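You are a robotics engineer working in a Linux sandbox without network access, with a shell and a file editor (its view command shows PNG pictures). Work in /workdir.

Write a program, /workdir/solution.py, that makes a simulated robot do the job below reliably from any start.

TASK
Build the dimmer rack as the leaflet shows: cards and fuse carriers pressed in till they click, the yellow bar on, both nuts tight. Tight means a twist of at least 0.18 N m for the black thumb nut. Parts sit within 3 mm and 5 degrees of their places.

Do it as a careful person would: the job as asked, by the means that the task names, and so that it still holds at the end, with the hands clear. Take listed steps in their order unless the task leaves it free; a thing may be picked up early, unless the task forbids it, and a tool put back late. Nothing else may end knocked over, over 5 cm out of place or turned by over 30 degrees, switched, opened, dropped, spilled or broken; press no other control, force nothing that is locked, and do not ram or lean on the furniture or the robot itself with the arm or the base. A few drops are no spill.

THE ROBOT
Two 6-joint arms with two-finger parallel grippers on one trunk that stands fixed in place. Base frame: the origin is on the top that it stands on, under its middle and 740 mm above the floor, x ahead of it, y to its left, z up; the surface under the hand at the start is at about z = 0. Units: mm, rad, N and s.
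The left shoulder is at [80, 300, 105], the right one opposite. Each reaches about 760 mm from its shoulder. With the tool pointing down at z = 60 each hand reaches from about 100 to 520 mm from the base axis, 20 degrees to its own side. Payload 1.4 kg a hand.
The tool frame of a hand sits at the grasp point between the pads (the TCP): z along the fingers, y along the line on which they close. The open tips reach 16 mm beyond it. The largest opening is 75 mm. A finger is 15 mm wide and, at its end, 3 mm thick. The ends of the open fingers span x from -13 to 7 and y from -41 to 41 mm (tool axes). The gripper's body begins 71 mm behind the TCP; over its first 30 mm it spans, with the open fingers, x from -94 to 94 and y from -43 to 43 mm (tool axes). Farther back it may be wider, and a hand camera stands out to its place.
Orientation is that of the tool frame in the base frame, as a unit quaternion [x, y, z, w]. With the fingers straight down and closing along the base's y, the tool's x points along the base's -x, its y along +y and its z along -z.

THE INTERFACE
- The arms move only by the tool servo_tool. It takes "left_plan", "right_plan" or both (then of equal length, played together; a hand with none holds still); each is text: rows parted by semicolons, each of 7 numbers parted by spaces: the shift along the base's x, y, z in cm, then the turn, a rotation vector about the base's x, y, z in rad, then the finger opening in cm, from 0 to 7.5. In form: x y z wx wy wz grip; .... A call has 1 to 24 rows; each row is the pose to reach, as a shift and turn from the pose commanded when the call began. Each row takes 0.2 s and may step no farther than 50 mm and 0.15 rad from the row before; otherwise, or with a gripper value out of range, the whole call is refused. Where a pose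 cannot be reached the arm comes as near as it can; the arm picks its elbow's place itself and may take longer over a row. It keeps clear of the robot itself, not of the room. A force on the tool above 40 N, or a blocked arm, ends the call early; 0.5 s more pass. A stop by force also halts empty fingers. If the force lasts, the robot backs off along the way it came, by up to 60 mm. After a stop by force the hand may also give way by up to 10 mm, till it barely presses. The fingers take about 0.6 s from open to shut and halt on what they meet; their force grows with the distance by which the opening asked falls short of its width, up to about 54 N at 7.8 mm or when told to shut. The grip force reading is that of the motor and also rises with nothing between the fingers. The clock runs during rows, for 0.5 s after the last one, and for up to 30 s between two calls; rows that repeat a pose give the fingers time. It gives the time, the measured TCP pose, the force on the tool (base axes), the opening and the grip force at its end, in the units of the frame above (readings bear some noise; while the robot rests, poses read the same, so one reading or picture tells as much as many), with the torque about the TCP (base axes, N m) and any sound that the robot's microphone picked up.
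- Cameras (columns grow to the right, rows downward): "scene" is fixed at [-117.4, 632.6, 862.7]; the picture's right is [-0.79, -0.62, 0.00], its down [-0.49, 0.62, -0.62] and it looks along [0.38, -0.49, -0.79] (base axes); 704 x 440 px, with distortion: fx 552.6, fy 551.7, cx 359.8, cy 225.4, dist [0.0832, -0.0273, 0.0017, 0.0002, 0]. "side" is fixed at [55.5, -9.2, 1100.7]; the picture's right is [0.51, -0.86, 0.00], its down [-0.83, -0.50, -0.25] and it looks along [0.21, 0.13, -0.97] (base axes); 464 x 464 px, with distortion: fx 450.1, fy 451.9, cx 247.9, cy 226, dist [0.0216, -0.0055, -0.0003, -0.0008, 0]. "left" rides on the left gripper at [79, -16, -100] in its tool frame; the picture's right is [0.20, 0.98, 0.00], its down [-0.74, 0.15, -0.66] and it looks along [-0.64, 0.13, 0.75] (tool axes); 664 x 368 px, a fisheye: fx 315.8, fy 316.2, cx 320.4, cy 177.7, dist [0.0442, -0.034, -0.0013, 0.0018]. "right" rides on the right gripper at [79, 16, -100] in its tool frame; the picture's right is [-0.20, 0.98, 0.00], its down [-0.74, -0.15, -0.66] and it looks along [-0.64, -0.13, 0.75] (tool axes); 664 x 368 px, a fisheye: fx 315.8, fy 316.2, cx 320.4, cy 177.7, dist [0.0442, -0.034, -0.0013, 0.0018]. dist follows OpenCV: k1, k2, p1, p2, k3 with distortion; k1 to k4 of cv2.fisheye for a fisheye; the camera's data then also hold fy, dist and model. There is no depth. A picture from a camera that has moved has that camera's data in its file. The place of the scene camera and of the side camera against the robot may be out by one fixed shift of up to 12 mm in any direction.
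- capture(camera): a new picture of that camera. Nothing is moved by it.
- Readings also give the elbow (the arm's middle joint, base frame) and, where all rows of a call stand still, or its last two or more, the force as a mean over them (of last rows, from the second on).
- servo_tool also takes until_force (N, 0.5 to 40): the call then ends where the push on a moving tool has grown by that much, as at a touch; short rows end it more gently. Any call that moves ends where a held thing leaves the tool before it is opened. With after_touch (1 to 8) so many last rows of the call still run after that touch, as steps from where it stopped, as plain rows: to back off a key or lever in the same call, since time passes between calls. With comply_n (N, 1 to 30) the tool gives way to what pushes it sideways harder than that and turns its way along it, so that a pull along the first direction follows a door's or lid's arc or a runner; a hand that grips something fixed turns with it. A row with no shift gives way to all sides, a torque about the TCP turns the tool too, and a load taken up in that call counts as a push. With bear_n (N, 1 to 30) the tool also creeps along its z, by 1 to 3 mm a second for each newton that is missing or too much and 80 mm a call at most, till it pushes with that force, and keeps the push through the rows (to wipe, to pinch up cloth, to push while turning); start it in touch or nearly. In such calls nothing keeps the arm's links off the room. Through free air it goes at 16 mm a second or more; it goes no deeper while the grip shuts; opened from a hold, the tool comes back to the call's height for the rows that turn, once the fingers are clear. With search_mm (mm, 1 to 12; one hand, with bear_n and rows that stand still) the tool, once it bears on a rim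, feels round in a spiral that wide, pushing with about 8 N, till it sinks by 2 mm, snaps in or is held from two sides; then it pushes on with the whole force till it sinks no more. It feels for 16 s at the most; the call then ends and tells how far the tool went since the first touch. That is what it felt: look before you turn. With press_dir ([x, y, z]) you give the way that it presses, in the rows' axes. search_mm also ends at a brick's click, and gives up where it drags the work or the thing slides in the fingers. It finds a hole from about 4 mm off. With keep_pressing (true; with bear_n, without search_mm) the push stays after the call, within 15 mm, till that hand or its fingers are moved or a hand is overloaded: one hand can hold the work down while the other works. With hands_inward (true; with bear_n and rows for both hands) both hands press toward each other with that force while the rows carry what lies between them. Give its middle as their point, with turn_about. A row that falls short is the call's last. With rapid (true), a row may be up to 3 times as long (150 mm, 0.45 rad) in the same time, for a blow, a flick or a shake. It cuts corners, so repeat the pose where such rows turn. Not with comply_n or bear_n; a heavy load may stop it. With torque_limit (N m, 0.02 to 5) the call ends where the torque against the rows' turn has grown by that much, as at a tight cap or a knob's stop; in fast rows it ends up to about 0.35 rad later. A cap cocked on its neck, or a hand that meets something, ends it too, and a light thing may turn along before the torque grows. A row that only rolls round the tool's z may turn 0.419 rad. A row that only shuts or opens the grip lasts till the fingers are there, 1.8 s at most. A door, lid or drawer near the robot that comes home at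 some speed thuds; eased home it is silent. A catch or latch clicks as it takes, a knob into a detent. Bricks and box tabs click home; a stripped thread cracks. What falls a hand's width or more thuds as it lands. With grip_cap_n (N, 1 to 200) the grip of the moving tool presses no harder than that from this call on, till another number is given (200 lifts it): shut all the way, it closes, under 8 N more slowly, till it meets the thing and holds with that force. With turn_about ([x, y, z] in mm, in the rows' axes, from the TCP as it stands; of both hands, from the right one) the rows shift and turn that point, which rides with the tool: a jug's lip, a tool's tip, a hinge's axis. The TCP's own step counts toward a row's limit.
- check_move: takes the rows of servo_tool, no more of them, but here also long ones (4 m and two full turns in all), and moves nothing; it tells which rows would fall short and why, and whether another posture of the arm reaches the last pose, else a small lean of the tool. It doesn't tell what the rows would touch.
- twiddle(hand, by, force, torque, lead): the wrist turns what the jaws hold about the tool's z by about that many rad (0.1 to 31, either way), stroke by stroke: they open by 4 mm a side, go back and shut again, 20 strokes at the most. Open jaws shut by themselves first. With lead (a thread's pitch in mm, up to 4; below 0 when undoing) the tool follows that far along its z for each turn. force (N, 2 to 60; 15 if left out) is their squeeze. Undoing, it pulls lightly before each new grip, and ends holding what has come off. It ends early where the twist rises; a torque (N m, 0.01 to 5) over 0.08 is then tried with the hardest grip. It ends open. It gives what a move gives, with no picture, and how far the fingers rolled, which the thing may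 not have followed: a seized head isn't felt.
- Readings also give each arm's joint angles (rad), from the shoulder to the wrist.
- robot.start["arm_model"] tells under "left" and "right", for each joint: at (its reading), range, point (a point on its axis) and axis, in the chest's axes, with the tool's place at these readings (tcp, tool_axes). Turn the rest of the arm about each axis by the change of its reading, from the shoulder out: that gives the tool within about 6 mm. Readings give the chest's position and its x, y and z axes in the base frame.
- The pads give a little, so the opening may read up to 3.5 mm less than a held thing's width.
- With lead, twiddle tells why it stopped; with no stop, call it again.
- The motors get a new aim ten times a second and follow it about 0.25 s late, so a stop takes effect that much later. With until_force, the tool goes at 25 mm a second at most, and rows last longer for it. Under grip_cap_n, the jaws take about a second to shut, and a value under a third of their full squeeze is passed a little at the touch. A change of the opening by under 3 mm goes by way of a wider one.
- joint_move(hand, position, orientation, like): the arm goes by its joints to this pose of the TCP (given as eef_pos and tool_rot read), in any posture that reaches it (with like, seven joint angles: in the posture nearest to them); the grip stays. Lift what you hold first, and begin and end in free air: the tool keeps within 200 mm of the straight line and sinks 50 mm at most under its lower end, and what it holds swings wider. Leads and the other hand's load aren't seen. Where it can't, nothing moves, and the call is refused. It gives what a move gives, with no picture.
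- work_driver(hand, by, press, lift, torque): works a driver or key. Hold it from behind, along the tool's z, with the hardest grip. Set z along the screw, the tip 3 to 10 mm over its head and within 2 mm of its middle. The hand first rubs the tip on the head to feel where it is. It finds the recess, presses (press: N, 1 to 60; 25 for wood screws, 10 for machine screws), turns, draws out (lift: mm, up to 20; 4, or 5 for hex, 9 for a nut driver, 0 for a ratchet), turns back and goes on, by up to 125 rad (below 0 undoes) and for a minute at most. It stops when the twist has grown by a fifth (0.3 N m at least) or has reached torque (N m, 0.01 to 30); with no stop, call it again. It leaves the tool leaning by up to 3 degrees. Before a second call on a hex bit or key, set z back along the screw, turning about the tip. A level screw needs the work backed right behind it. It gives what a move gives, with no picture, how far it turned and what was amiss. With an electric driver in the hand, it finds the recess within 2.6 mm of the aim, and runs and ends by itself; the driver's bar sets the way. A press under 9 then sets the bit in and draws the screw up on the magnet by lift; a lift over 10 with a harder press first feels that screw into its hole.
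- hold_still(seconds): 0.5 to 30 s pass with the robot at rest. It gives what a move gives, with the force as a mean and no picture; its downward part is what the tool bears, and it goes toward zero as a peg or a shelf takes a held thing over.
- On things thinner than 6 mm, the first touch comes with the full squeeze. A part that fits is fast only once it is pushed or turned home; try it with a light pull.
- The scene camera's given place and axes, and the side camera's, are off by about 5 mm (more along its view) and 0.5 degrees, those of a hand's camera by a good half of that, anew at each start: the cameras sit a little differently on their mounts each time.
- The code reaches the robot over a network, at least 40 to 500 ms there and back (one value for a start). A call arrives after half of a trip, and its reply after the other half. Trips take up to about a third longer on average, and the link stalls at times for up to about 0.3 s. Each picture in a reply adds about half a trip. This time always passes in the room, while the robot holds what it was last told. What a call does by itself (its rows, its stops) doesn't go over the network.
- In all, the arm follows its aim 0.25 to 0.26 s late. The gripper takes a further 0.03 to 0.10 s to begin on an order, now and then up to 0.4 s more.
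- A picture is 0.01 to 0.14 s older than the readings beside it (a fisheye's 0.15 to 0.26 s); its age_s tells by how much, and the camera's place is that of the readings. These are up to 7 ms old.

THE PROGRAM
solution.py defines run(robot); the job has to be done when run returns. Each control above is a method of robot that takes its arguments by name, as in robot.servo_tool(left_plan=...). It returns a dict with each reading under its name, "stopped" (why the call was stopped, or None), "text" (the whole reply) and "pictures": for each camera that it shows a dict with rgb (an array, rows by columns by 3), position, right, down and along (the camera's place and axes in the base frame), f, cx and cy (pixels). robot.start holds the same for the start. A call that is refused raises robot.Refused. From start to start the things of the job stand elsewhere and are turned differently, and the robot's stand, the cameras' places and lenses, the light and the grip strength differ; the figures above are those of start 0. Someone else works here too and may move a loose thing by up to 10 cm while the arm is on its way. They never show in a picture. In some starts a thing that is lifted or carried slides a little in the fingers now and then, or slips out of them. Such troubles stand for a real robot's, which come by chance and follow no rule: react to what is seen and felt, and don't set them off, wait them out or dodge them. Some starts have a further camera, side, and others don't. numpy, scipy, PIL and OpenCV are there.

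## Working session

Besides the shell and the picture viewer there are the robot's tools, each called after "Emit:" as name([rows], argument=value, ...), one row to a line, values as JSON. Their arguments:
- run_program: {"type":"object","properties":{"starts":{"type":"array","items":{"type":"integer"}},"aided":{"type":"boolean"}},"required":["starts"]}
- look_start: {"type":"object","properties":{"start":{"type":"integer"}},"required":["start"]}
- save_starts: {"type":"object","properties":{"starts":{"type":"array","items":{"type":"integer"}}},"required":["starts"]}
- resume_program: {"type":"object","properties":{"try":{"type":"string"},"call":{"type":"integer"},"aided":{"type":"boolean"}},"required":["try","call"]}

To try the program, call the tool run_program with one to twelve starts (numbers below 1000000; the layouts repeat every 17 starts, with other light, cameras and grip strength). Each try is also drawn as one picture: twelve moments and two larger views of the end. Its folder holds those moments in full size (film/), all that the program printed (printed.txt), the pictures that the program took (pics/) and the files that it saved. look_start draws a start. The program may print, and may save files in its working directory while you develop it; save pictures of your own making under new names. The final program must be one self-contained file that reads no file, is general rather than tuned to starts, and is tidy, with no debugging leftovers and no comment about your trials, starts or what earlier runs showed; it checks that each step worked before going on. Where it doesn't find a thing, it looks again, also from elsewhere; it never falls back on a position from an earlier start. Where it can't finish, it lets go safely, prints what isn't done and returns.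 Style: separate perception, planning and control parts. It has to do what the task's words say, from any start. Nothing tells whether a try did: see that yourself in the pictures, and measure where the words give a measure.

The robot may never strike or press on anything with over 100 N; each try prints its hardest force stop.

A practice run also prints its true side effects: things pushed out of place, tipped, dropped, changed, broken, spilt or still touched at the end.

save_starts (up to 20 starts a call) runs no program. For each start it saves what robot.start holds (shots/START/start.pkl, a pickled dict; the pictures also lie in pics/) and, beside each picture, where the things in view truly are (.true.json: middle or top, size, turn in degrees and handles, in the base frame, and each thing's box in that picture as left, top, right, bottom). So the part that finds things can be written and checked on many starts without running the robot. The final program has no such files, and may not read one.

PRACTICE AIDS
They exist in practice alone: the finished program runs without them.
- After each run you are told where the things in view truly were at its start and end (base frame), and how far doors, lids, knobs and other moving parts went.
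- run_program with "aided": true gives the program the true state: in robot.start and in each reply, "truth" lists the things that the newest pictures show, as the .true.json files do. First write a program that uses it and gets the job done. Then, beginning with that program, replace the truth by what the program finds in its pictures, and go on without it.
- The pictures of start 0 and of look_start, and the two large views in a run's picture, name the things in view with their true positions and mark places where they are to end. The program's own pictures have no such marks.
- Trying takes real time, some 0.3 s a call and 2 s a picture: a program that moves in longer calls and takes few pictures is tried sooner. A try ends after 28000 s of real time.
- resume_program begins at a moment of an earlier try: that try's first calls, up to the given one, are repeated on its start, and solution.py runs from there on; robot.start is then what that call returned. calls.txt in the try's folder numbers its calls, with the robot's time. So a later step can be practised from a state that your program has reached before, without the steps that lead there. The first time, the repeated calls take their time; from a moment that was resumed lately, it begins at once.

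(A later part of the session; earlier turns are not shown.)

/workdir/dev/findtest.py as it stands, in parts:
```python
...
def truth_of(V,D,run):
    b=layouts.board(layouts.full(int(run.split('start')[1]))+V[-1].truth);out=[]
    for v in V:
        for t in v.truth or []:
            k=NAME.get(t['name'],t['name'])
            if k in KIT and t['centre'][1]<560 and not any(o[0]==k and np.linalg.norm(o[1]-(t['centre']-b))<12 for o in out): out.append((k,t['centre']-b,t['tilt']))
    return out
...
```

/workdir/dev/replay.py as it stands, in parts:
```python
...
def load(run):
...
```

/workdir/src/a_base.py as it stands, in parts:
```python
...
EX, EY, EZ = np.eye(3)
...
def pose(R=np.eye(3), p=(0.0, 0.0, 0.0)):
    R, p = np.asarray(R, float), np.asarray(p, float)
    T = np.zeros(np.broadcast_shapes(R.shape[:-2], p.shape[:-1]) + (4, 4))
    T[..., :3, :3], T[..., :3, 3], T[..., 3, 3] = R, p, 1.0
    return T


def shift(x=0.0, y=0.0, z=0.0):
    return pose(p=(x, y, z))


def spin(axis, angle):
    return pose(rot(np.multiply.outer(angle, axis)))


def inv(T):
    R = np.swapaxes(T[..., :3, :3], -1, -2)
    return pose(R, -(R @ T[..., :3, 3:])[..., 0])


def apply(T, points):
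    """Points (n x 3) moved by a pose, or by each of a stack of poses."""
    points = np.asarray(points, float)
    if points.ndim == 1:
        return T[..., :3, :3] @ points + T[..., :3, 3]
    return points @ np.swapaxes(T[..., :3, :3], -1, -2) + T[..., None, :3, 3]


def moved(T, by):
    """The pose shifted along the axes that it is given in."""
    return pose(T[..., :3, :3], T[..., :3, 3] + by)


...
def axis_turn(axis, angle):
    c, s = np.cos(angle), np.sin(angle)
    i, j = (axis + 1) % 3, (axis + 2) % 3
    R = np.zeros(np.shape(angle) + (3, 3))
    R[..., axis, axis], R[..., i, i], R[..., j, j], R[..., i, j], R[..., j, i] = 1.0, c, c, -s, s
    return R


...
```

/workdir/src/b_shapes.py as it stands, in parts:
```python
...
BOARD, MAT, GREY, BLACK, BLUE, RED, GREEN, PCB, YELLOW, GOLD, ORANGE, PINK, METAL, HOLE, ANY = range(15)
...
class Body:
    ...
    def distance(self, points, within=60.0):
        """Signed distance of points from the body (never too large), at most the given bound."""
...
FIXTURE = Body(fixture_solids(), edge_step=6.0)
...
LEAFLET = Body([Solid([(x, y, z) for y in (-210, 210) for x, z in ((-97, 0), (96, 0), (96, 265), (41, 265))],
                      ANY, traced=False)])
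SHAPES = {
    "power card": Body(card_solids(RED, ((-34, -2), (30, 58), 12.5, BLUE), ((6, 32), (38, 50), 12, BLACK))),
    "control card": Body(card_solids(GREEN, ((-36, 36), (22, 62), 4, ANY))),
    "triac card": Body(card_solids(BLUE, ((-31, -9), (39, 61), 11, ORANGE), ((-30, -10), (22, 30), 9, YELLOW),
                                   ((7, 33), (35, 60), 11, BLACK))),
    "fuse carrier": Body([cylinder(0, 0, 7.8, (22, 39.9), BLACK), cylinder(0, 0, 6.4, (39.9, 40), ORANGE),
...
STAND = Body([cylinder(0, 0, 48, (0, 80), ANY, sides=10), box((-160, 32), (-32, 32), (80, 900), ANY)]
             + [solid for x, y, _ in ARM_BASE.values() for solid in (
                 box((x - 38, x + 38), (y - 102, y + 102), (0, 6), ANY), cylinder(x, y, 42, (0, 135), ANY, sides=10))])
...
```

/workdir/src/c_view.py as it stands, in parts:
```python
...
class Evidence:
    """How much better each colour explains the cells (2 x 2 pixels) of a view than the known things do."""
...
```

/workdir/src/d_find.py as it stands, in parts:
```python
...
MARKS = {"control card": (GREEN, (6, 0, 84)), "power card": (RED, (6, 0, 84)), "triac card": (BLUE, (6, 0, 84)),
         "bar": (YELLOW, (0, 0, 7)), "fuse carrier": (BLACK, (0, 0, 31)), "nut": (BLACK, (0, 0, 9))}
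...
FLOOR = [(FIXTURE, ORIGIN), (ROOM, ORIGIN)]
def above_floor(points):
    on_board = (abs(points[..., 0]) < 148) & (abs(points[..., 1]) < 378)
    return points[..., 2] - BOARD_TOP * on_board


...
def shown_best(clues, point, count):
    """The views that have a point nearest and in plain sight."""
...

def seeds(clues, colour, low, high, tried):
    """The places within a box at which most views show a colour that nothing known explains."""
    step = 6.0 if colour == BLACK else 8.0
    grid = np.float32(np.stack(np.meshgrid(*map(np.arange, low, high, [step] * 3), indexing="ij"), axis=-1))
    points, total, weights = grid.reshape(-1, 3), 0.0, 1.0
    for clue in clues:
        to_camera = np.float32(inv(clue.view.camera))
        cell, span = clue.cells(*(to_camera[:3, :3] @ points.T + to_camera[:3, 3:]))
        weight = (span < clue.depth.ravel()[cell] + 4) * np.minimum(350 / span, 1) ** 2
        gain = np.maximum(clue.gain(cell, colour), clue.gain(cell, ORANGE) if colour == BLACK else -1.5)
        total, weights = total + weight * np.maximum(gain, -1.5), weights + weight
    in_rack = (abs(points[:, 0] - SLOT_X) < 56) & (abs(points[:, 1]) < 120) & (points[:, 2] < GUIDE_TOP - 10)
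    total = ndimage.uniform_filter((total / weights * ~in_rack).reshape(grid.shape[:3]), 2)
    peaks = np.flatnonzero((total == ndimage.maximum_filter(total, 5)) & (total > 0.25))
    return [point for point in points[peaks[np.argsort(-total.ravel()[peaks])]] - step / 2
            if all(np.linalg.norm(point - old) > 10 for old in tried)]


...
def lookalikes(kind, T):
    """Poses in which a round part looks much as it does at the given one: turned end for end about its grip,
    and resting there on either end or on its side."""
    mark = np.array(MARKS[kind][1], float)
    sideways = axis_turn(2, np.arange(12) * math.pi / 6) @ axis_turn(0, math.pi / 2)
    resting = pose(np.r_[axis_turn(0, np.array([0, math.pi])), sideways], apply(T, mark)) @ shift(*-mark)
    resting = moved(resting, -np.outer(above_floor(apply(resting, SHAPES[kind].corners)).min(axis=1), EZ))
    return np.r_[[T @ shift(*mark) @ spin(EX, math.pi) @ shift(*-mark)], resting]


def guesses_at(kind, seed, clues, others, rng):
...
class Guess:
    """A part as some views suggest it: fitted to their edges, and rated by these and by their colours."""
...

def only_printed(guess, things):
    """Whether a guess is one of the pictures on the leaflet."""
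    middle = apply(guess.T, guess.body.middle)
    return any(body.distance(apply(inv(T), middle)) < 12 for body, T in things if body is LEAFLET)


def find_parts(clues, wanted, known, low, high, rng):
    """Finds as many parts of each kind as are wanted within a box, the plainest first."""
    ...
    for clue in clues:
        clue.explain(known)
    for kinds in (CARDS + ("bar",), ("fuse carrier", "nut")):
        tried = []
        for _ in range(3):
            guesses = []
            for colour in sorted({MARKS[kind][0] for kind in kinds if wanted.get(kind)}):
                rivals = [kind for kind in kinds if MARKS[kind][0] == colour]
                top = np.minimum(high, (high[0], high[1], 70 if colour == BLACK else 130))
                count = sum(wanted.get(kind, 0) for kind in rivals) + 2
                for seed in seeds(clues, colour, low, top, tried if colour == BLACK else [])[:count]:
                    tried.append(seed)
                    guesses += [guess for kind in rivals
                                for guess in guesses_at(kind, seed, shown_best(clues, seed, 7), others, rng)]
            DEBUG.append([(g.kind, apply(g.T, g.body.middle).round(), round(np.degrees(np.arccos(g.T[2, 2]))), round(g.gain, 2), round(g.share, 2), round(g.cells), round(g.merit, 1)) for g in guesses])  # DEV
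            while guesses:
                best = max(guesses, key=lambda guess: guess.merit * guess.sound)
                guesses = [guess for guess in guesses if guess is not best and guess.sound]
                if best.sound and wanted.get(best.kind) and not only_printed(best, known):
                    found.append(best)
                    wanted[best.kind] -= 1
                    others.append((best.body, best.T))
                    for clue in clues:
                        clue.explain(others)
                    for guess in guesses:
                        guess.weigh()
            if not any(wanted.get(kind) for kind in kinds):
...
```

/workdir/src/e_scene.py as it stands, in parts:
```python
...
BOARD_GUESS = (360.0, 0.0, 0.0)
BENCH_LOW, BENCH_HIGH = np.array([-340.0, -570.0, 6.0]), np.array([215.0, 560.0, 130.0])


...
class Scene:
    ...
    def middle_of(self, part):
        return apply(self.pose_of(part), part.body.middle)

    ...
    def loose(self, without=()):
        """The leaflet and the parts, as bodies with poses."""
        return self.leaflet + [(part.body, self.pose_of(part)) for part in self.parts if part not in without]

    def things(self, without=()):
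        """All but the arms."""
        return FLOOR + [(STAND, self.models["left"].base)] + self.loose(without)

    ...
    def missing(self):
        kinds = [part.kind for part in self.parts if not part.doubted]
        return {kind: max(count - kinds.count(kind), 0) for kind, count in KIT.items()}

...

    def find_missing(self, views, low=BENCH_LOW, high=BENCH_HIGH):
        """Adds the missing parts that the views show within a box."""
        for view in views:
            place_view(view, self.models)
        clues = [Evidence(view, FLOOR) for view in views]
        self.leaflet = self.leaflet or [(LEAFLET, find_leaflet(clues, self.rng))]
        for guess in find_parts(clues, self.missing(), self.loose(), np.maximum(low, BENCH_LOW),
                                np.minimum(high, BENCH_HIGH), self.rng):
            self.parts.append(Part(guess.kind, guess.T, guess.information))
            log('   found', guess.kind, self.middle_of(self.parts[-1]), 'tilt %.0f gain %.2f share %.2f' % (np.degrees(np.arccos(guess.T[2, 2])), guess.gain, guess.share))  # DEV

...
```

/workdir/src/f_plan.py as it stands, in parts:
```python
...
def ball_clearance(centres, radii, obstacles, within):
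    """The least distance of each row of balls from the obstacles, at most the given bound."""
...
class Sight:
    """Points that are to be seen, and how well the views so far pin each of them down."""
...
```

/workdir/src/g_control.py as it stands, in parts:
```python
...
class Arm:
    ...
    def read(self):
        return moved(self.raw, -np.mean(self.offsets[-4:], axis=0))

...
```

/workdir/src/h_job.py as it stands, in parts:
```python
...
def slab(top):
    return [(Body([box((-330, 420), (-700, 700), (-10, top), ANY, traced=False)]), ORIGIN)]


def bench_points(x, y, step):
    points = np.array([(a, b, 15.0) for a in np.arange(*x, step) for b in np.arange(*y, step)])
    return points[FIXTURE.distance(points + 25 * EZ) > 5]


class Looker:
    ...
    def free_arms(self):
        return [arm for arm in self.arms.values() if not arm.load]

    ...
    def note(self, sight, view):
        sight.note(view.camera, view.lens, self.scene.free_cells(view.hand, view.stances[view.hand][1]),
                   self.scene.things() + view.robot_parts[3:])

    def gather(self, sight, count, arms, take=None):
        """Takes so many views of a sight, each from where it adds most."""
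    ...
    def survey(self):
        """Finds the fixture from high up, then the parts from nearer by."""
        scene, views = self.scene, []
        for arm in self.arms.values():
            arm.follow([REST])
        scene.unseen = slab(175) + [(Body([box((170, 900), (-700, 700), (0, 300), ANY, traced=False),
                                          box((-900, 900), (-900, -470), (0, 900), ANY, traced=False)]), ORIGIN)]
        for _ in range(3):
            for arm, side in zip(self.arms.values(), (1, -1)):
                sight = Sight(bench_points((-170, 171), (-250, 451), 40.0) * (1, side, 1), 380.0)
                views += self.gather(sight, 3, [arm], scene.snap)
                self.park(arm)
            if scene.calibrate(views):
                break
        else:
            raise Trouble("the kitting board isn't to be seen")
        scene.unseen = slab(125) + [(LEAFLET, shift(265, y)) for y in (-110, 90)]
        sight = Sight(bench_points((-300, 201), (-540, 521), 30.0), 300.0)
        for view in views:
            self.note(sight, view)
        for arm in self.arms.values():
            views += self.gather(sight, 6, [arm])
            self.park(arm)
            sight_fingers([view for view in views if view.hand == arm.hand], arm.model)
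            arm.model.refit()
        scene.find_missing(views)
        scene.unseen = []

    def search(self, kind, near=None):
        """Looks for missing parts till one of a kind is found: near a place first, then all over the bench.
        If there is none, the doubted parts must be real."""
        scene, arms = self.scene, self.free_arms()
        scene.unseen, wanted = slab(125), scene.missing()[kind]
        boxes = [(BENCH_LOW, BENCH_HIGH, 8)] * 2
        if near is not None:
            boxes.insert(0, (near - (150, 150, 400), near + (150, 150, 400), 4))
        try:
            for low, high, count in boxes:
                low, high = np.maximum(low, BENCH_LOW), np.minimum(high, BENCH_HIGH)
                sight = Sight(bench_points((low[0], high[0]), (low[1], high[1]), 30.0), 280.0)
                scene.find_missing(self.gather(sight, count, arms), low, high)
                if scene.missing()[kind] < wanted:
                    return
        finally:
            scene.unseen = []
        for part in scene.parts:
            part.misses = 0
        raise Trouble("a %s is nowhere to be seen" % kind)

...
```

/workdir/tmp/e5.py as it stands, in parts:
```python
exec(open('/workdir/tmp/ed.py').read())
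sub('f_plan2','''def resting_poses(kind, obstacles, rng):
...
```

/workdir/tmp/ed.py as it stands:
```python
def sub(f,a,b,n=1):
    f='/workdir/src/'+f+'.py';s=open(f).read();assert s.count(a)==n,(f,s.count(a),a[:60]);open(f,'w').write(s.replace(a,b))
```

```bash
cd /workdir; grep -n "nut" runs/027_start3414/dev.txt | grep -v "stroke\|twist" | cut -c1-190 | sed -n '71,95p'; echo; grep -n "nut" runs/025_start1714/dev.txt | grep  "found\|route\|drag\|TROUBLE" | cut -c1-190 | head; echo;  grep -n "nut" runs/022_start48/dev.txt | grep  "found\|route\|drag\|TROUBLE" | cut -c1-190 | head -20
```

```text
1201:[2561 c761 v203 cpu152]    found nut [-159.84 -304.18    8.96] tilt 27 gain 1.99 share 0.72
1202:[2561 c761 v203 cpu152] CHECKPOINT nut 2
1203:[2562 c761 v203 cpu154]   drag nut [-159.84 -304.18    8.96] right [ 0.  0. -1.] [ -9.55 -54.16   0.  ]
1207:[2572 c764 v204 cpu154]       locate nut gain 2.11 share 0.63 cells 399 by [-0.34 -0.82  0.28  1.1  -2.35 -1.68]
1208:[2573 c764 v204 cpu155]       again  nut gain 2.29 share 0.87 cells 381 by [-0.13 -0.99 -0.21  1.85 -9.84  2.83]
1209:[2573 c764 v204 cpu155]       strays [('nut', np.float32(2.21), 388)]
1225:[2610 c777 v207 cpu156]       locate nut gain -2.42 share 0.08 cells 493 by [ 5.18  0.21 -0.56  0.11 -0.34  0.38]
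1253:[2710 c804 v219 cpu176]    found nut [-160.34 -307.97   11.22] tilt 48 gain 1.83 share 0.90
1254:[2710 c804 v219 cpu176] CHECKPOINT nut 2
1255:[2712 c804 v219 cpu177]   route nut [-160.34 -307.97   11.22] pick right lay nut 2 cost 5.1 w26@[ 1.  0. 11.] z[-0.7  0.  -0.7] x[-0.7  0.   0.7] False [  14.87 -341.39   25.78]
1260:[2731 c808 v220 cpu178]       locate nut gain 1.87 share 0.78 cells 428 by [ 0.2  -0.01 -0.13  0.39  0.35  0.62]
1261:[2732 c808 v220 cpu178]       strays [('nut', np.float32(1.86), 428)]
1273:[2740 c814 v220 cpu178]       gripped nut width 26.0 gap 23.9 off [ 0.69  0.01  0.42  0.16 -0.15 -0.  ]
1276:[2745 c816 v221 cpu178]       locate nut gain 1.94 share 0.72 cells 278 by [ 0.81 -0.06 -0.55  0.31  0.86  0.01]
1277:[2745 c816 v221 cpu178] CHECKPOINT nut 2
1278:[2746 c816 v221 cpu179]   route nut [-159.75 -306.68   48.01] held right lay nut 2 cost 3.3 w26@[-1.  0. 12.] z[-0.7  0.2 -0.7] x[-0.7  0.2  0.7] False [ -28.67 -347.09   26.97]
1282:[2763 c819 v222 cpu180]       locate nut gain 1.47 share 0.82 cells 447 by [-0.8   0.49  0.14  0.34  1.96  0.01]
1289:[2776 c824 v223 cpu180]       locate nut gain 2.16 share 0.83 cells 454 by [ 0.71 -0.44 -0.35  0.39 -1.61  0.05]
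1290:[2776 c824 v223 cpu180] CHECKPOINT nut 2
1291:[2776 c824 v223 cpu180]   route nut [ -25.33 -343.08   15.89] pick right fit nut 2 cost 1.0 w26@[-0.  0. 10.] z[-0.3  0.  -1. ] x[ 1.   0.  -0.3] False [ -68.67 -107.    132.66]
1295:[2787 c827 v224 cpu181]       locate nut gain 2.30 share 0.85 cells 419 by [ 0.02 -0.12 -0.34  0.07  0.1  -0.07]
1296:[2787 c827 v224 cpu181]       strays [('nut', np.float32(2.29), 419)]
1302:[2794 c830 v224 cpu181]       gripped nut width 26.0 gap 24.1 off [ 0.48 -0.17 -0.26  0.38 -0.3   0.19]
1305:[2800 c832 v225 cpu181]       locate nut gain 2.21 share 0.80 cells 360 by [-0.91  0.36 -0.16 -0.35 -1.16  0.04]
1306:[2800 c832 v225 cpu181] CHECKPOINT nut 2

50:[326 c49 v18 cpu42]    found nut [-146.24 -180.01   15.79] tilt 1 gain 1.98 share 0.95
51:[326 c49 v18 cpu42]    found nut [-160.67 -307.9    11.37] tilt 49 gain 1.95 share 0.86
728:[1642 c439 v126 cpu96]   route nut [-146.24 -180.01   15.79] pick right fit nut 1 cost 1.1 w26@[-0.  0. 10.] z[-0.3  0.  -1. ] x[ 1.   0.  -0.3] False [-68.67 102.   132.66]
745:[1665 c448 v128 cpu97]   route nut [-147.18 -180.64   51.85] held right fit nut 1 cost 0.5 w26@[-1. -0. 11.] z[ 0.3  0.  -1. ] x[-1.   0.  -0.3] False [-68.55 101.45 133.57]
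902:[2128 c545 v140 cpu101]   route nut [-160.67 -307.9    11.37] pick right lay nut 2 cost 5.5 w26@[ 1.  0. 11.] z[-0.7  0.  -0.7] x[-0.7  0.   0.7] False [ 106.19 -359.01   25.78]
915:[2142 c552 v141 cpu102] TROUBLE the fingers didn't get the nut 
924:[2156 c558 v144 cpu104]   route nut [-160.75 -308.3    11.18] pick cramped right lay nut 2 cost 6.6 w26@[ 0.  0. 11.] z[-0.5  0.  -0.9] x[-0.9  0.   0.5] False [ -96.77 -445.13   19.53]
947:[2187 c571 v146 cpu105]   route nut [-159.34 -308.01   33.32] held right lay nut 2 cost 3.4 w26@[ 1.  1. 11.] z[-0.4 -0.3 -0.9] x[-0.7 -0.5  0.5] False [   5.52 -453.09   19.29]
961:[2212 c579 v148 cpu105]   route nut [   6.06 -459.26    9.87] pick right fit nut 2 cost 0.8 w26@[-0.  0. 10.] z[-0.3  0.  -1. ] x[ 1.   0.  -0.3] False [ -68.67 -107.    132.66]
979:[2232 c588 v150 cpu106]   route nut [   3.93 -459.02   42.29] held right fit nut 2 cost 0.3 w26@[ 0.  1. 10.] z[-0.1 -0.2 -1. ] x[ 0.5  0.8 -0.3] False [ -68.98 -108.05  132.88]

53:[250 c52 v18 cpu23]    found nut [-146.24 -180.31   15.92] tilt 1 gain 1.92 share 0.94
56:[250 c52 v18 cpu23]    found nut [-162.2  -308.71    9.4 ] tilt 8 gain 1.53 share 0.64
723:[1673 c440 v128 cpu83]   route nut [-146.24 -180.31   15.92] pick right fit nut 1 cost 1.1 w26@[-0.  0. 10.] z[-0.3  0.  -1. ] x[ 1.   0.  -0.3] False [-68.67 102.   132.66]
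742:[1699 c450 v130 cpu84]   route nut [-145.78 -181.91   53.09] held right fit nut 1 cost 0.4 w26@[-1. -0.  9.] z[ 0.3  0.1 -1. ] x[-0.9 -0.2 -0.3] False [-68.11 100.52 131.91]
890:[2199 c543 v142 cpu88]   route nut [-162.2  -308.71    9.4 ] pick right fit nut 2 cost 2.4 w26@[ 0.  0. 10.] z[-0.1  0.  -1. ] x[-1.   0.   0.1] False [ -67.66 -105.76  132.91]
911:[2228 c555 v143 cpu88] TROUBLE the fingers didn't get the nut 
921:[2250 c562 v146 cpu91]   route nut [-162.58 -308.95   10.13] pick right fit nut 2 cost 5.1 w26@[ 0.  0. 10.] z[ 0.  0. -1.] x[-1.  0.  0.] False [ -68.  -104.5  133. ]
942:[2271 c574 v147 cpu92] TROUBLE the fingers didn't get the nut 
952:[2292 c581 v150 cpu93] TROUBLE no nut can be taken up 
963:[2321 c589 v153 cpu97]   route nut [-165.44 -310.73   10.22] pick right fit nut 2 cost 8.2 w26@[ 0.  0. 10.] z[-0.1  0.  -1. ] x[-1.   0.   0.1] False [ -67.66 -105.76  132.91]
982:[2344 c600 v154 cpu97] TROUBLE the fingers didn't get the nut 
992:[2370 c607 v157 cpu101]   route nut [-167.62 -311.68   10.75] pick right lay nut 2 cost 6.9 w26@[ 0.  0. 11.] z[-0.5  0.  -0.9] x[-0.9  0.   0.5] False [   0.31 -412.44   19.53]
1008:[2388 c616 v158 cpu101] TROUBLE the fingers didn't get the nut 
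1018:[2409 c623 v161 cpu105]   drag nut [-162.88 -307.77    9.49] right [ 0.  0. -1.] [ -9.55 -54.16   0.  ]
1050:[2486 c649 v169 cpu110]    found nut [-160.68 -319.28   14.61] tilt 143 gain 1.69 share 0.64
1052:[2488 c649 v169 cpu113]   route nut [-160.68 -319.28   14.61] pick right pass nut 2 cost 8.1 w26@[1. 0. 9.] z[-0.7  0.   0.7] x[ 0.7 -0.   0.7] w26@[-0.  0. 10.] z[-0.3  0.  -1. ] x[ 1.
1072:[2523 c659 v171 cpu127]   route nut [-159.35 -318.35   52.01] held right pass nut 2 cost 6.4 w26@[-1. -0.  9.] z[0.6 0.4 0.7] x[-0.6 -0.4  0.7] w26@[ 1.  0. 11.] z[-0.9  0.  -0.5] x[ 0.
1077:[2549 c661 v172 cpu127] TROUBLE the nut has slid in the fingers 
1079:[2555 c661 v172 cpu134]   route nut [ 68.67  76.55 290.08] held right lay nut 2 cost 5.2 w26@[-1. -0. 13.] z[ 0.9  0.3 -0.3] x[0.3 0.1 1. ] False [ -13.7  -311.98   40.83]
1094:[2586 c669 v174 cpu135]   route nut [  -8.94 -314.43   19.21] pick right fit nut 2 cost 0.7 w26@[-1.  0.  8.] z[-0.3  0.  -1. ] x[ 1.   0.  -0.3] False [ -68.   -106.57  130.73]
```

```bash
cd /workdir; cat dev/load.py dev/findtest.py dev/allfind.sh dev/relocate.py | head -120
```

```text
import glob,pickle,sys,os,time
for _f in sorted(glob.glob('/workdir/src/*.py')): exec(compile(open(_f).read(),_f,'exec'))
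np.set_printoptions(precision=2,suppress=True,linewidth=200)
exec(open('/workdir/dev/fake.py').read())
log=print
def describe(G,g):
    T=G.T[g];return 'w%.0f@%s z%s x%s'%(G.width[g],apply(T,(0,0,10)).round(),T[:3,2].round(1),T[:3,0].round(1))
exec(open('/workdir/dev/replay.py').read())
sys.path.insert(0,'/workdir/dev');import layouts
NAME={'locking bar':'bar','black thumb nut':'nut'}
def truth_of(V,D,run):
    b=layouts.board(layouts.full(int(run.split('start')[1]))+V[-1].truth);out=[]
    for v in V:
        for t in v.truth or []:
            k=NAME.get(t['name'],t['name'])
            if k in KIT and t['centre'][1]<560 and not any(o[0]==k and np.linalg.norm(o[1]-(t['centre']-b))<12 for o in out): out.append((k,t['centre']-b,t['tilt']))
    return out
if __name__=='__main__':
  for run in sys.argv[1:]:
    sc,V,D=load(run);t0=time.process_time()
    clues=[Evidence(v,FLOOR) for v in V];L=[(LEAFLET,find_leaflet(clues,sc.rng))];t1=time.process_time()
    DEBUG.clear();G=find_parts(clues,KIT,L,(-320,-560,6),(215,540,130),sc.rng)
    print('==',run,'cpu %.1f %.1f'%(t1-t0,time.process_time()-t1))
    tr=truth_of(V,D,run);lf=[t for v in V for t in v.truth or [] if t['name']=='leaflet' and t['centre'][1]<500];print('   leaflet',L[0][1][:2,3],np.degrees(rotvec(L[0][1][:3,:3])[2]).round(1),lf and (lf[0]['centre']-layouts.board(layouts.full(int(run.split('start')[1]))+V[-1].truth),lf[0]['yaw']))
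    found=[(g.kind,g.T) for g in G]
    for i,r in enumerate(DEBUG):
        for g in sorted(r,key=lambda g:-g[-1]):
            e=min([(np.linalg.norm(g[1]-p),kk,t) for kk,p,t in tr]);print('     r',i,*g,'near %.0f %s %d'%e)
    for g in G:
        e=min([(np.linalg.norm(apply(g.T,g.body.middle)-p),kk,t) for kk,p,t in tr]);print('  TAKEN' if e[0]<4 else '  WRONG',g.kind,apply(g.T,g.body.middle).round(),'%.2f %.2f %d'%(g.gain,g.share,g.cells),'near %.1f %s %d'%e)
    for k,p,tilt in tr:
        e=min([(np.linalg.norm(apply(T,SHAPES[kk].middle)-p),abs(np.degrees(np.arccos(T[2,2]))-tilt)) for kk,T in found if kk==k]+[(999,0)])
        if e[0]>4 or (e[1]>6 and k!='bar'): print('   MISS',k,p,tilt,np.round(e))
    pickle.dump(L[0][1],open(f'tmp/leaf_{run}.pkl','wb'));pickle.dump(found,open(f'tmp/found_{run}.pkl','wb'))
    sheet([draw(v,[(SHAPES[k],T) for k,T in found],FLOOR,sc=1) for v in V[6:]],3)
cd /workdir; export OMP_NUM_THREADS=1 OPENBLAS_NUM_THREADS=1
(python3 dev/findtest.py 006_start0 006_start11 007_start1 007_start2 007_start3 007_start4 > tmp/f1.txt 2>&1 &  python3 dev/findtest.py 007_start5 007_start6 007_start8 007_start9 007_start15 > tmp/f2.txt 2>&1; wait); cat tmp/f1.txt tmp/f2.txt > tmp/f.txt
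# relocate.py RUN... : replays the doubtful measurements of a run with the present code
exec(open('/workdir/dev/replay.py').read())
import re
if os.environ.get('BLK'):
    for b in list(FINGERS.values())+[PALM]: b.colours[:]=BLACK
out=[];log=lambda *a:out.append(a)
for run in sys.argv[1:]:
    sc,views,D=load(run);L=open(f'runs/{run}/dev.txt').read().splitlines();lastv=0;seen=set()
    for i,l in enumerate(L):
        m=re.search(r'c(\d+) v(\d+) .*again +(.*?) gain (\S+) share (\S+) cells (\d+) by \[(.*)\]',l)
        if not m or int(m[2]) in seen: continue
        n=int(m[2])-1;seen.add(n+1);kind=m[3];f=re.search(r'gain (\S+) share (\S+) cells (\d+)',L[i-1])
        vs=[views[n]];v=vs[0]
        for k in (1,2):
            u=views[n-k]
            if all(np.allclose(a[1],b[1],atol=.6) for a,b in zip(u.parts,v.parts)) and len(u.parts)==len(v.parts) and not any(' v%d '%(n-k+1) in x and ('locate' in x or 'hidden' in x) for x in L[max(0,i-40):i]): vs.insert(0,u)
            else: break
        for u in vs: u.camera=u.camera0
        sc.parts=[Part(k,T,spring_at(SHAPES[k].middle,1,.02)) for k,T in v.parts]
        for h,a in sc.arms.items(): a.load=None;a.raw=forward(h,v.stances[h][0]);a.gap=v.stances[h][1]
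        cands=[p for p in sc.parts if p.kind==kind];held=None
        for h,a in sc.arms.items():
            for p in cands:
                if p.body.distance(apply(inv(p.T)@a.tool,PAD_Z*EZ)[None])[0]<3 and a.gap<46: held=a;part=p
        if held: held.load=part;held.hold=inv(held.tool)@part.T;part.information=hold_information(held.hold,3,.1)
        else: part=min(cands,key=lambda p:np.linalg.norm(sc.middle_of(p)-sc.arms[v.hand].tool[:3,3]))
        T0=part.T.copy();out.clear()
        args=(.2,.003) if held and v.hand==held.hand else (3,.04) if held else (1,.02)
        ok=sc.locate(part,vs,*args);old=np.array(m[7].split(),float)
        if not out or 'hidden' in out[0][0]: continue
        by=about(part.body.middle)@six(inv(T0)@sc.pose_of(part))*[1,1,1,57,57,57]
        sz=lambda b:'%4.1f/%3.0f'%(np.linalg.norm(b[:3]),np.linalg.norm(b[3:5] if kind in ROUND else b[3:]))
        if max(np.linalg.norm(old[:3]),np.linalg.norm(by[:3]))<3 and ok and float(m[4])>.4 and float(m[5])>.35: continue
        print(run[9:],'v%d'%n,len(vs),kind[:5],('held' if v.hand==held.hand else 'pass') if held else 'lies','first',f and f[1],f and f[2],'old',m[4],m[5],sz(old),'| new',ok,' '.join(o[2][5:-10].replace('share ','') for o in out),sz(by))
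```

```bash
cd /workdir; cat > tmp/nuttest.py <<'EOF'
exec(open('/workdir/dev/replay.py').read())
def tilted(T,tilts,n):
    mark=np.array(MARKS['nut'][1],float)
    R=(axis_turn(2,np.arange(n)*2*math.pi/n)[:,None]@axis_turn(0,np.radians(tilts))).reshape(-1,3,3)
    r=pose(R,apply(T,mark))@shift(*-mark)
    return moved(r,-np.outer(above_floor(apply(r,SHAPES['nut'].corners)).min(axis=1),EZ))
def show(tag,gs):
    for g in sorted(gs,key=lambda g:-g.merit)[:2]: print('   ',tag,apply(g.T,g.body.middle),g.T[:3,2],'gain %.2f share %.2f merit %.2f'%(g.gain,g.share,g.merit))
for run,sets in (('027_start3414',[range(18),[159],range(163,167),[167],range(168,171),[171],[175],range(179,183),[183],range(187,191)]),('022_start48',[range(18),[142],range(143,146),range(147,150)])):
    sc,V,D=load(run)
    for s in sets:
        vs=[V[k] for k in s]
        for u in vs: u.camera=u.camera0 if len(vs)<18 else u.camera
        clues=[Evidence(v,FLOOR) for v in vs];seed=np.array([-160.,-306,12])
        clues=shown_best(clues,seed,7);t0=time.process_time()
        gs=guesses_at('nut',seed,clues,[],sc.rng);t1=time.process_time()
        if not gs: continue
        g2=[Guess('nut',P,clues,[]) for P in tilted(gs[0].T,[45,135],8)];t2=time.process_time()
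        print(run,list(s)[0],len(clues),'cpu %.1f %.1f'%(t1-t0,t2-t1));show('old',gs);show('new',g2)
EOF
OMP_NUM_THREADS=1 python3 tmp/nuttest.py
```

```text
027_start3414 0 7 cpu 1.2 1.0
    old [-159.99 -306.51   11.91] [-0.66 -0.75  0.1 ] gain 1.90 share 0.64 merit 5.23
    old [-159.12 -306.62   12.07] [-0.81 -0.59 -0.05] gain 1.87 share 0.64 merit 5.21
    new [-160.67 -308.12   11.11] [-0.73 -0.2   0.66] gain 2.15 share 0.87 merit 9.11
    new [-160.69 -308.11   11.1 ] [-0.73 -0.21  0.65] gain 2.15 share 0.85 merit 8.88
027_start3414 159 1 cpu 0.3 0.2
    old [-160.12 -306.9    12.92] [-0.74 -0.66 -0.15] gain 2.19 share 0.66 merit 5.70
    old [-160.11 -307.02   12.59] [-0.72 -0.68 -0.15] gain 2.21 share 0.64 merit 5.46
    new [-160.64 -308.77    9.93] [-0.73 -0.2   0.66] gain 2.25 share 0.88 merit 9.16
    new [-160.55 -309.11    9.39] [-0.73 -0.17  0.66] gain 2.25 share 0.86 merit 8.80
027_start3414 163 3 cpu 0.7 0.7
    old [-159.45 -304.04   12.27] [-0.9  -0.44 -0.05] gain 2.15 share 0.63 merit 5.34
    old [-159.59 -306.      7.48] [-0.27  0.28  0.92] gain 1.95 share 0.62 merit 5.10
    new [-160.11 -304.76   11.01] [-0.69 -0.05  0.73] gain 2.30 share 0.86 merit 9.07
    new [-160.08 -304.79   10.75] [-0.66 -0.08  0.75] gain 2.29 share 0.84 merit 8.90
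027_start3414 167 1 cpu 0.3 0.3
    old [-159.79 -303.36   12.46] [-0.75 -0.6  -0.28] gain 2.35 share 0.59 merit 5.20
    old [-163.36 -305.73   12.04] [0.77 0.59 0.25] gain 2.35 share 0.57 merit 4.89
    new [-160.44 -305.88    8.16] [-0.69 -0.03  0.72] gain 2.39 share 0.84 merit 9.15
    new [-160.56 -305.3     8.81] [-0.64 -0.13  0.75] gain 2.37 share 0.74 merit 7.49
027_start3414 168 3 cpu 0.8 0.8
    old [-162.47 -305.86   10.3 ] [0.87 0.49 0.06] gain 2.14 share 0.57 merit 4.35
    old [-162.   -305.14    9.66] [-0.04  0.09  0.99] gain 1.66 share 0.60 merit 4.13
    new [-160.34 -304.81   10.46] [-0.68 -0.06  0.73] gain 2.22 share 0.91 merit 9.31
    new [-160.3  -304.8    10.57] [-0.66 -0.1   0.74] gain 2.23 share 0.90 merit 9.24
027_start3414 171 1 cpu 0.3 0.3
    old [-159.78 -302.94   13.17] [-0.76 -0.61 -0.24] gain 2.18 share 0.59 merit 4.91
    old [-160.23 -303.92   11.16] [-0.63 -0.76 -0.15] gain 2.14 share 0.53 merit 4.14
    new [-160.39 -305.95    8.19] [-0.68 -0.03  0.73] gain 2.27 share 0.88 merit 9.30
    new [-160.3  -304.48   10.17] [-0.6  -0.19  0.78] gain 2.12 share 0.66 merit 5.79
027_start3414 175 1 cpu 0.3 0.3
    old [-159.67 -302.66   13.5 ] [-0.75 -0.61 -0.24] gain 2.21 share 0.60 merit 5.06
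    old [-160.81 -308.36    6.71] [-0.21  0.62  0.76] gain 2.05 share 0.51 merit 3.97
    new [-160.31 -305.64    8.86] [-0.7  -0.04  0.71] gain 2.31 share 0.87 merit 9.30
    new [-163.72 -306.27   11.3 ] [ 0.68  0.01 -0.73] gain 2.19 share 0.67 merit 6.04
027_start3414 179 3 cpu 0.8 0.8
    old [-160.65 -304.9    12.3 ] [ 0.16 -0.03 -0.99] gain 2.11 share 0.64 merit 5.88
    old [-160.79 -305.06   12.81] [ 0.04  0.02 -1.  ] gain 2.18 share 0.61 merit 5.59
    new [-159.37 -304.79   10.87] [-0.63 -0.07  0.78] gain 2.30 share 0.91 merit 10.37
    new [-159.37 -304.84   10.85] [-0.64 -0.04  0.77] gain 2.28 share 0.89 merit 10.01
027_start3414 183 1 cpu 0.3 0.3
    old [-160.49 -304.33   12.58] [ 0.08 -0.61 -0.79] gain 2.16 share 0.58 merit 5.05
    old [-160.64 -307.06    9.62] [-0.09 -0.15 -0.98] gain 2.05 share 0.60 merit 5.01
    new [-159.42 -305.52    8.99] [-0.63 -0.04  0.77] gain 2.20 share 0.91 merit 9.78
    new [-159.52 -304.93    9.81] [-0.61 -0.09  0.78] gain 2.16 share 0.91 merit 9.46
027_start3414 187 4 cpu 1.1 0.9
    old [-160.98 -305.04   12.12] [ 0.14  0.01 -0.99] gain 2.10 share 0.68 merit 6.01
    old [-161.1  -304.98   12.07] [ 0.22  0.01 -0.98] gain 2.12 share 0.67 merit 6.00
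    new [-159.64 -304.84   10.46] [-0.6  -0.02  0.8 ] gain 2.15 share 0.88 merit 8.94
    new [-159.64 -304.77   10.45] [-0.63 -0.06  0.78] gain 2.13 share 0.88 merit 8.78
022_start48 0 7 cpu 1.5 1.3
    old [-162.01 -308.77    9.36] [-0.15 -0.01  0.99] gain 1.57 share 0.63 merit 4.68
    old [-160.24 -306.68   12.55] [-0.7  -0.71  0.06] gain 1.76 share 0.59 merit 4.38
    new [-160.74 -308.16   11.13] [-0.74 -0.21  0.64] gain 2.11 share 0.81 merit 8.08
    new [-160.7  -308.13   11.3 ] [-0.74 -0.2   0.64] gain 2.07 share 0.81 merit 7.97
022_start48 142 1 cpu 0.3 0.3
    old [-160.57 -306.98   14.55] [-0.71 -0.58 -0.4 ] gain 2.12 share 0.68 merit 5.83
    old [-161.43 -310.62    3.96] [0.07 0.08 0.99] gain 2.08 share 0.62 merit 5.19
    new [-160.37 -309.18    8.53] [-0.74 -0.18  0.64] gain 2.17 share 0.88 merit 8.93
    new [-160.43 -309.05    8.64] [-0.73 -0.22  0.65] gain 2.14 share 0.85 merit 8.28
022_start48 143 3 cpu 0.9 0.8
    old [-159.56 -308.11   12.6 ] [-0.98 -0.22 -0.01] gain 2.13 share 0.78 merit 6.84
    old [-159.64 -308.09   12.65] [-0.98 -0.21 -0.  ] gain 2.14 share 0.76 merit 6.63
    new [-158.84 -308.05   11.15] [-0.89 -0.12  0.45] gain 1.72 share 0.59 merit 3.92
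    new [-161.66 -308.23   12.63] [ 0.85  0.05 -0.53] gain 1.56 share 0.54 merit 3.25
022_start48 147 3 cpu 0.8 0.8
    old [-162.93 -308.63   13.28] [-0.89 -0.45  0.  ] gain 1.97 share 0.84 merit 7.40
    old [-162.95 -308.51   13.4 ] [-0.88 -0.47 -0.  ] gain 1.93 share 0.84 merit 7.30
    new [-166.65 -310.23   13.92] [ 0.76  0.21 -0.61] gain 1.47 share 0.59 merit 3.63
    new [-162.41 -309.04   11.19] [-0.79 -0.21  0.58] gain 1.57 share 0.56 merit 3.48
```

```bash
cd /workdir; cat tmp/ed.py; cat > tmp/e1.py <<'EOF'
exec(open('/workdir/tmp/ed.py').read())
sub('d_find','''    and resting there on either end or on its side."""
    mark = np.array(MARKS[kind][1], float)
    sideways = axis_turn(2, np.arange(12) * math.pi / 6) @ axis_turn(0, math.pi / 2)
    resting = pose(np.r_[axis_turn(0, np.array([0, math.pi])), sideways], apply(T, mark)) @ shift(*-mark)
''','''    and resting there on either end, on its side, or leaning."""
    mark = np.array(MARKS[kind][1], float)
    turns = [axis_turn(2, np.arange(count) * 2 * math.pi / count) @ axis_turn(0, math.radians(tilt))
             for tilt, count in ((0, 1), (180, 1), (90, 12), (45, 8), (135, 8))]
    resting = pose(np.concatenate(turns), apply(T, mark)) @ shift(*-mark)
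''')
sub('d_find','''def only_printed(guess, things):
    """Whether a guess is one of the pictures on the leaflet."""
    middle = apply(guess.T, guess.body.middle)
    return any(body.distance(apply(inv(T), middle)) < 12 for body, T in things if body is LEAFLET)
''','''def plausible(guess, things):
    """Whether a guess rests on something, and is neither printed on the leaflet nor a piece of the robot's stand."""
    middle, corners = apply(guess.T, guess.body.middle), apply(guess.T, np.r_[guess.body.corners, guess.body.edge])
    return (any(body.distance(apply(inv(T), corners)).min() < 10 for body, T in FLOOR + things)
            and all(body.distance(apply(inv(T), middle)) > 12 for body, T in things if body in (LEAFLET, STAND)))
''')
sub('d_find','''and not only_printed(best, known):''','''and plausible(best, others):''')
sub('e_scene','''BENCH_LOW, BENCH_HIGH = np.array([-340.0, -570.0, 6.0]), np.array([215.0, 560.0, 130.0])
''','''# Boxes (lowest and highest corner): where the parts are laid out, and where one that has rolled away may be.
KIT_BOX = np.array([(-340.0, -570.0, 6.0), (215.0, 560.0, 130.0)])
BENCH_BOX = np.array([(-420.0, -595.0, 6.0), (400.0, 595.0, 130.0)])
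''')
sub('e_scene','''    def find_missing(self, views, low=BENCH_LOW, high=BENCH_HIGH):''','''    def find_missing(self, views, low, high):''')
sub('e_scene','''        for guess in find_parts(clues, self.missing(), self.loose(), np.maximum(low, BENCH_LOW),
                                np.minimum(high, BENCH_HIGH), self.rng):
''','''        for guess in find_parts(clues, self.missing(), self.things()[len(FLOOR):], low, high, self.rng):
''')
sub('h_job','''(-10, top), ANY''','''(-500, top), ANY''')
sub('h_job','''def bench_points(x, y, step):
    points = np.array([(a, b, 15.0) for a in np.arange(*x, step) for b in np.arange(*y, step)])
    return points[FIXTURE.distance(points + 25 * EZ) > 5]
''','''def bench_points(x, y, step, things=FLOOR):
    """Points spread over the bench where nothing tall stands."""
    points = np.array([(a, b, 15.0) for a in np.arange(*x, step) for b in np.arange(*y, step)])
    return points[ball_clearance(points[:, None] + 25 * EZ, np.zeros(1), things, 10.0) > 5]
''')
sub('h_job','''        scene.find_missing(views)
''','''        scene.find_missing(views, *KIT_BOX)
''')
sub('h_job','''        scene, arms = self.scene, self.free_arms()
        scene.unseen, wanted = slab(125), scene.missing()[kind]
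        boxes = [(BENCH_LOW, BENCH_HIGH, 8)] * 2
        if near is not None:
            boxes.insert(0, (near - (150, 150, 400), near + (150, 150, 400), 4))
        try:
            for low, high, count in boxes:
                low, high = np.maximum(low, BENCH_LOW), np.minimum(high, BENCH_HIGH)
                sight = Sight(bench_points((low[0], high[0]), (low[1], high[1]), 30.0), 280.0)
                scene.find_missing(self.gather(sight, count, arms), low, high)
''','''        scene, views = self.scene, []
        scene.unseen, wanted = slab(125), scene.missing()[kind]
        boxes = [(KIT_BOX, 8), (BENCH_BOX, 8), (BENCH_BOX, 8)]
        if near is not None:
            boxes.insert(0, (np.clip(near + np.outer((-1, 1), (150, 150, 600)), *BENCH_BOX), 4))
        try:
            for corners, count in boxes:
                sight = Sight(bench_points(*corners.T[:2], 30.0, scene.things()), 280.0)
                for view in views:
                    self.note(sight, view)
                views += self.gather(sight, count, self.free_arms())
                scene.find_missing(views, *corners)
''')
EOF
python3 tmp/e1.py; grep -n "BENCH_LOW\|BENCH_HIGH\|only_printed" -r src dev/*.py tmp/*.py | head
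```

```text
def sub(f,a,b,n=1):
    f='/workdir/src/'+f+'.py';s=open(f).read();assert s.count(a)==n,(f,s.count(a),a[:60]);open(f,'w').write(s.replace(a,b))
tmp/e1.py:12:sub('d_find','''def only_printed(guess, things):
tmp/e1.py:22:sub('d_find','''and not only_printed(best, known):''','''and plausible(best, others):''')
tmp/e1.py:23:sub('e_scene','''BENCH_LOW, BENCH_HIGH = np.array([-340.0, -570.0, 6.0]), np.array([215.0, 560.0, 130.0])
tmp/e1.py:28:sub('e_scene','''    def find_missing(self, views, low=BENCH_LOW, high=BENCH_HIGH):''','''    def find_missing(self, views, low, high):''')
tmp/e1.py:29:sub('e_scene','''        for guess in find_parts(clues, self.missing(), self.loose(), np.maximum(low, BENCH_LOW),
tmp/e1.py:30:                                np.minimum(high, BENCH_HIGH), self.rng):
tmp/e1.py:47:        boxes = [(BENCH_LOW, BENCH_HIGH, 8)] * 2
tmp/e1.py:52:                low, high = np.maximum(low, BENCH_LOW), np.minimum(high, BENCH_HIGH)
```

```bash
cd /workdir; cat > tmp/e2.py <<'EOF'
exec(open('/workdir/tmp/ed.py').read())
sub('d_find','''                top = np.minimum(high, (high[0], high[1], 70 if colour == BLACK else 130))
''','')
sub('d_find','''seeds(clues, colour, low, top, tried''','''seeds(clues, colour, low, high, tried''')
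sub('d_find','''    resting = moved(resting, -np.outer(above_floor(apply(resting, SHAPES[kind].corners)).min(axis=1), EZ))
    return np.r_[[T @ shift(*mark) @ spin(EX, math.pi) @ shift(*-mark)], resting]
''','''    height = above_floor(apply(resting, SHAPES[kind].corners)).min(axis=1)
    return np.r_[[T @ shift(*mark) @ spin(EX, math.pi) @ shift(*-mark)],
                 moved(resting, -np.outer(height * (height < 30), EZ))]
''')
sub('e_scene','(400.0, 595.0, 130.0)','(400.0, 595.0, 145.0)')
EOF
python3 tmp/e2.py; ls runs | grep -E "^02[57]"; cat > dev/survey.py <<'EOF'
# survey.py RUN... : replays the finding of the parts in a run's first views and compares with the truth
__name__='x';exec(open('/workdir/dev/findtest.py').read())
for run in sys.argv[1:]:
    sc,V,D=load(run);V=[v for v in V if not v.parts][:24];t0=time.process_time();sc.leaflet=[];out=[];log=lambda *a:out.append(a)
    sc.find_missing(V,*KIT_BOX);tr=truth_of(V,D,run);bad=[]
    for p in sc.parts:
        e=min([(np.linalg.norm(sc.middle_of(p)-c),abs(np.degrees(np.arccos(p.T[2,2]))-t)) for k,c,t in tr if k==p.kind]+[(999,0)])
        if e[0]>4 or e[1]>6 and p.kind!='bar': bad.append((p.kind,sc.middle_of(p).round(),np.round(e)))
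    print(run,len(V),'cpu %.0f'%(time.process_time()-t0),'found',len(sc.parts),'missing',{k:v for k,v in sc.missing().items() if v},bad,flush=True)
EOF
export OMP_NUM_THREADS=1 OPENBLAS_NUM_THREADS=1; (python3 dev/survey.py $(ls runs | grep -E "^025") > tmp/f1.txt 2>&1 & python3 dev/survey.py $(ls runs | grep -E "^027") > tmp/f2.txt 2>&1; wait); cat tmp/f1.txt tmp/f2.txt | cut -c1-250
```

```text
025_start1700
025_start1701
025_start1703
025_start1705
025_start1706
025_start1707
025_start1708
025_start1710
025_start1713
025_start1714
025_start1715
025_start1716
027_start3402
027_start3403
027_start3404
027_start3405
027_start3406
027_start3408
027_start3409
027_start3410
027_start3411
027_start3412
027_start3413
027_start3414
025_start1700 18 cpu 34 found 11 missing {} []
025_start1701 18 cpu 32 found 11 missing {} [('triac card', array([-165.,   42.,   31.]), array([418.,   0.])), ('triac card', array([-186., -220.,   16.]), array([404.,  30.])), ('power card', array([87., 55., 21.]), array([418.,   1.])), ('triac ca
025_start1703 18 cpu 32 found 11 missing {} [('nut', array([  16., -120.,   13.]), array([68., 91.]))]
025_start1705 18 cpu 46 found 10 missing {'fuse carrier': 1} []
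025_start1706 18 cpu 33 found 11 missing {} []
025_start1707 18 cpu 33 found 11 missing {} []
025_start1708 18 cpu 30 found 11 missing {} []
025_start1710 18 cpu 44 found 10 missing {'fuse carrier': 1} []
025_start1713 18 cpu 42 found 11 missing {} []
025_start1714 18 cpu 34 found 11 missing {} [('triac card', array([-223.,  222.,   60.]), array([8., 1.]))]
025_start1715 18 cpu 35 found 11 missing {} []
025_start1716 18 cpu 36 found 11 missing {} []
027_start3402 18 cpu 34 found 11 missing {} []
027_start3403 18 cpu 52 found 10 missing {'nut': 1} []
027_start3404 18 cpu 32 found 11 missing {} []
027_start3405 18 cpu 52 found 10 missing {'fuse carrier': 1} []
027_start3406 18 cpu 33 found 11 missing {} []
027_start3408 18 cpu 31 found 11 missing {} []
027_start3409 18 cpu 31 found 11 missing {} []
027_start3410 18 cpu 44 found 10 missing {'fuse carrier': 1} []
027_start3411 18 cpu 33 found 11 missing {} []
027_start3412 18 cpu 35 found 11 missing {} []
027_start3413 18 cpu 33 found 11 missing {} [('nut', array([-261., -129.,   13.]), array([  5., 173.]))]
027_start3414 18 cpu 34 found 11 missing {} [('triac card', array([-225.,  222.,   59.]), array([9., 1.]))]
```

```bash
cd /workdir; for r in 025_start1703 025_start1705 025_start1710 027_start3403 027_start3405 027_start3410 027_start3413; do echo $r; grep "found" runs/$r/dev.txt | grep "nut\|fuse" | cut -c1-110 | head -6; done
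```

```text
025_start1703
[371 c50 v18 cpu58]    found nut [  25.11 -340.44   15.62] tilt 1 gain 2.18 share 0.94
[371 c50 v18 cpu58]    found fuse carrier [-154.28 -411.14   20.29] tilt 1 gain 1.45 share 0.84
[371 c50 v18 cpu58]    found fuse carrier [ -42.24 -321.08   28.64] tilt 1 gain 1.27 share 0.85
[371 c50 v18 cpu58]    found fuse carrier [ -93.29 -238.09   28.72] tilt 1 gain 1.19 share 0.84
[371 c50 v18 cpu58]    found nut [ 66.05 -73.88  15.34] tilt 2 gain 1.45 share 0.93
025_start1705
[383 c52 v18 cpu55]    found nut [   1.12 -329.47   15.61] tilt 2 gain 2.11 share 0.93
[383 c52 v18 cpu55]    found nut [  62.14 -305.18   15.47] tilt 2 gain 2.05 share 0.94
[383 c52 v18 cpu55]    found fuse carrier [-160.86  -44.81   20.34] tilt 2 gain 1.31 share 0.84
[383 c52 v18 cpu55]    found fuse carrier [-179.96 -392.35   20.4 ] tilt 1 gain 1.28 share 0.85
[471 c72 v26 cpu66]    found fuse carrier [ -22.8  -148.46   17.05] tilt 91 gain 1.69 share 0.67
025_start1710
[364 c49 v18 cpu55]    found nut [-203.63    2.26    8.22] tilt 1 gain 1.95 share 0.96
[364 c49 v18 cpu55]    found nut [ -75.73 -243.57   15.57] tilt 5 gain 2.24 share 0.86
[364 c49 v18 cpu55]    found fuse carrier [  72.31 -187.04   28.44] tilt 1 gain 1.24 share 0.87
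[364 c49 v18 cpu55]    found fuse carrier [-147.61 -421.23   20.35] tilt 5 gain 1.29 share 0.91
[364 c49 v18 cpu55]    found fuse carrier [ 208.71 -147.62   42.67] tilt 130 gain 0.84 share 0.72
027_start3403
[252 c49 v18 cpu44]    found nut [  25.16 -340.51   15.42] tilt 1 gain 2.19 share 0.92
[252 c49 v18 cpu44]    found fuse carrier [-154.18 -411.37   20.4 ] tilt 1 gain 1.49 share 0.86
[252 c49 v18 cpu44]    found fuse carrier [ -42.08 -321.26   28.72] tilt 1 gain 1.33 share 0.83
[252 c49 v18 cpu44]    found fuse carrier [ -92.99 -238.11   28.69] tilt 0 gain 1.32 share 0.81
[325 c70 v26 cpu52]    found nut [ 65.43 -74.01  16.22] tilt 7 gain 1.94 share 0.85
027_start3405
[253 c49 v18 cpu33]    found nut [   1.06 -329.47   15.69] tilt 1 gain 1.91 share 0.92
[253 c49 v18 cpu33]    found nut [  62.31 -305.39   15.47] tilt 2 gain 1.91 share 0.93
[253 c49 v18 cpu33]    found fuse carrier [-180.21 -391.59   20.22] tilt 3 gain 1.37 share 0.88
[253 c49 v18 cpu33]    found fuse carrier [-161.35  -44.05   20.56] tilt 1 gain 1.21 share 0.81
[253 c49 v18 cpu33]    found fuse carrier [ -21.89 -146.21   14.82] tilt 82 gain 1.72 share 0.68
027_start3410
[268 c49 v18 cpu39]    found nut [-203.57    2.13    8.13] tilt 2 gain 2.04 share 0.95
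[268 c49 v18 cpu39]    found nut [ -75.83 -243.37   15.59] tilt 2 gain 2.25 share 0.89
[268 c49 v18 cpu39]    found fuse carrier [-146.96 -422.04   20.27] tilt 1 gain 1.43 share 0.84
[268 c49 v18 cpu39]    found fuse carrier [  72.3  -187.06   28.58] tilt 0 gain 1.21 share 0.87
[1296 c432 v127 cpu112]    found fuse carrier [-186.08  -97.1     7.79] tilt 89 gain 1.99 share 0.86
027_start3413
[239 c51 v18 cpu31]    found nut [-137.59 -324.32   15.28] tilt 3 gain 2.13 share 0.86
[239 c51 v18 cpu31]    found nut [-261.55 -128.72    8.21] tilt 1 gain 1.66 share 0.92
[239 c51 v18 cpu31]    found fuse carrier [-206.91 -379.     20.55] tilt 4 gain 1.47 share 0.90
[239 c51 v18 cpu31]    found fuse carrier [-104.48 -381.94   11.46] tilt 102 gain 1.81 share 0.79
[239 c51 v18 cpu31]    found fuse carrier [-168.3  -142.27   20.97] tilt 2 gain 1.27 share 0.86
```

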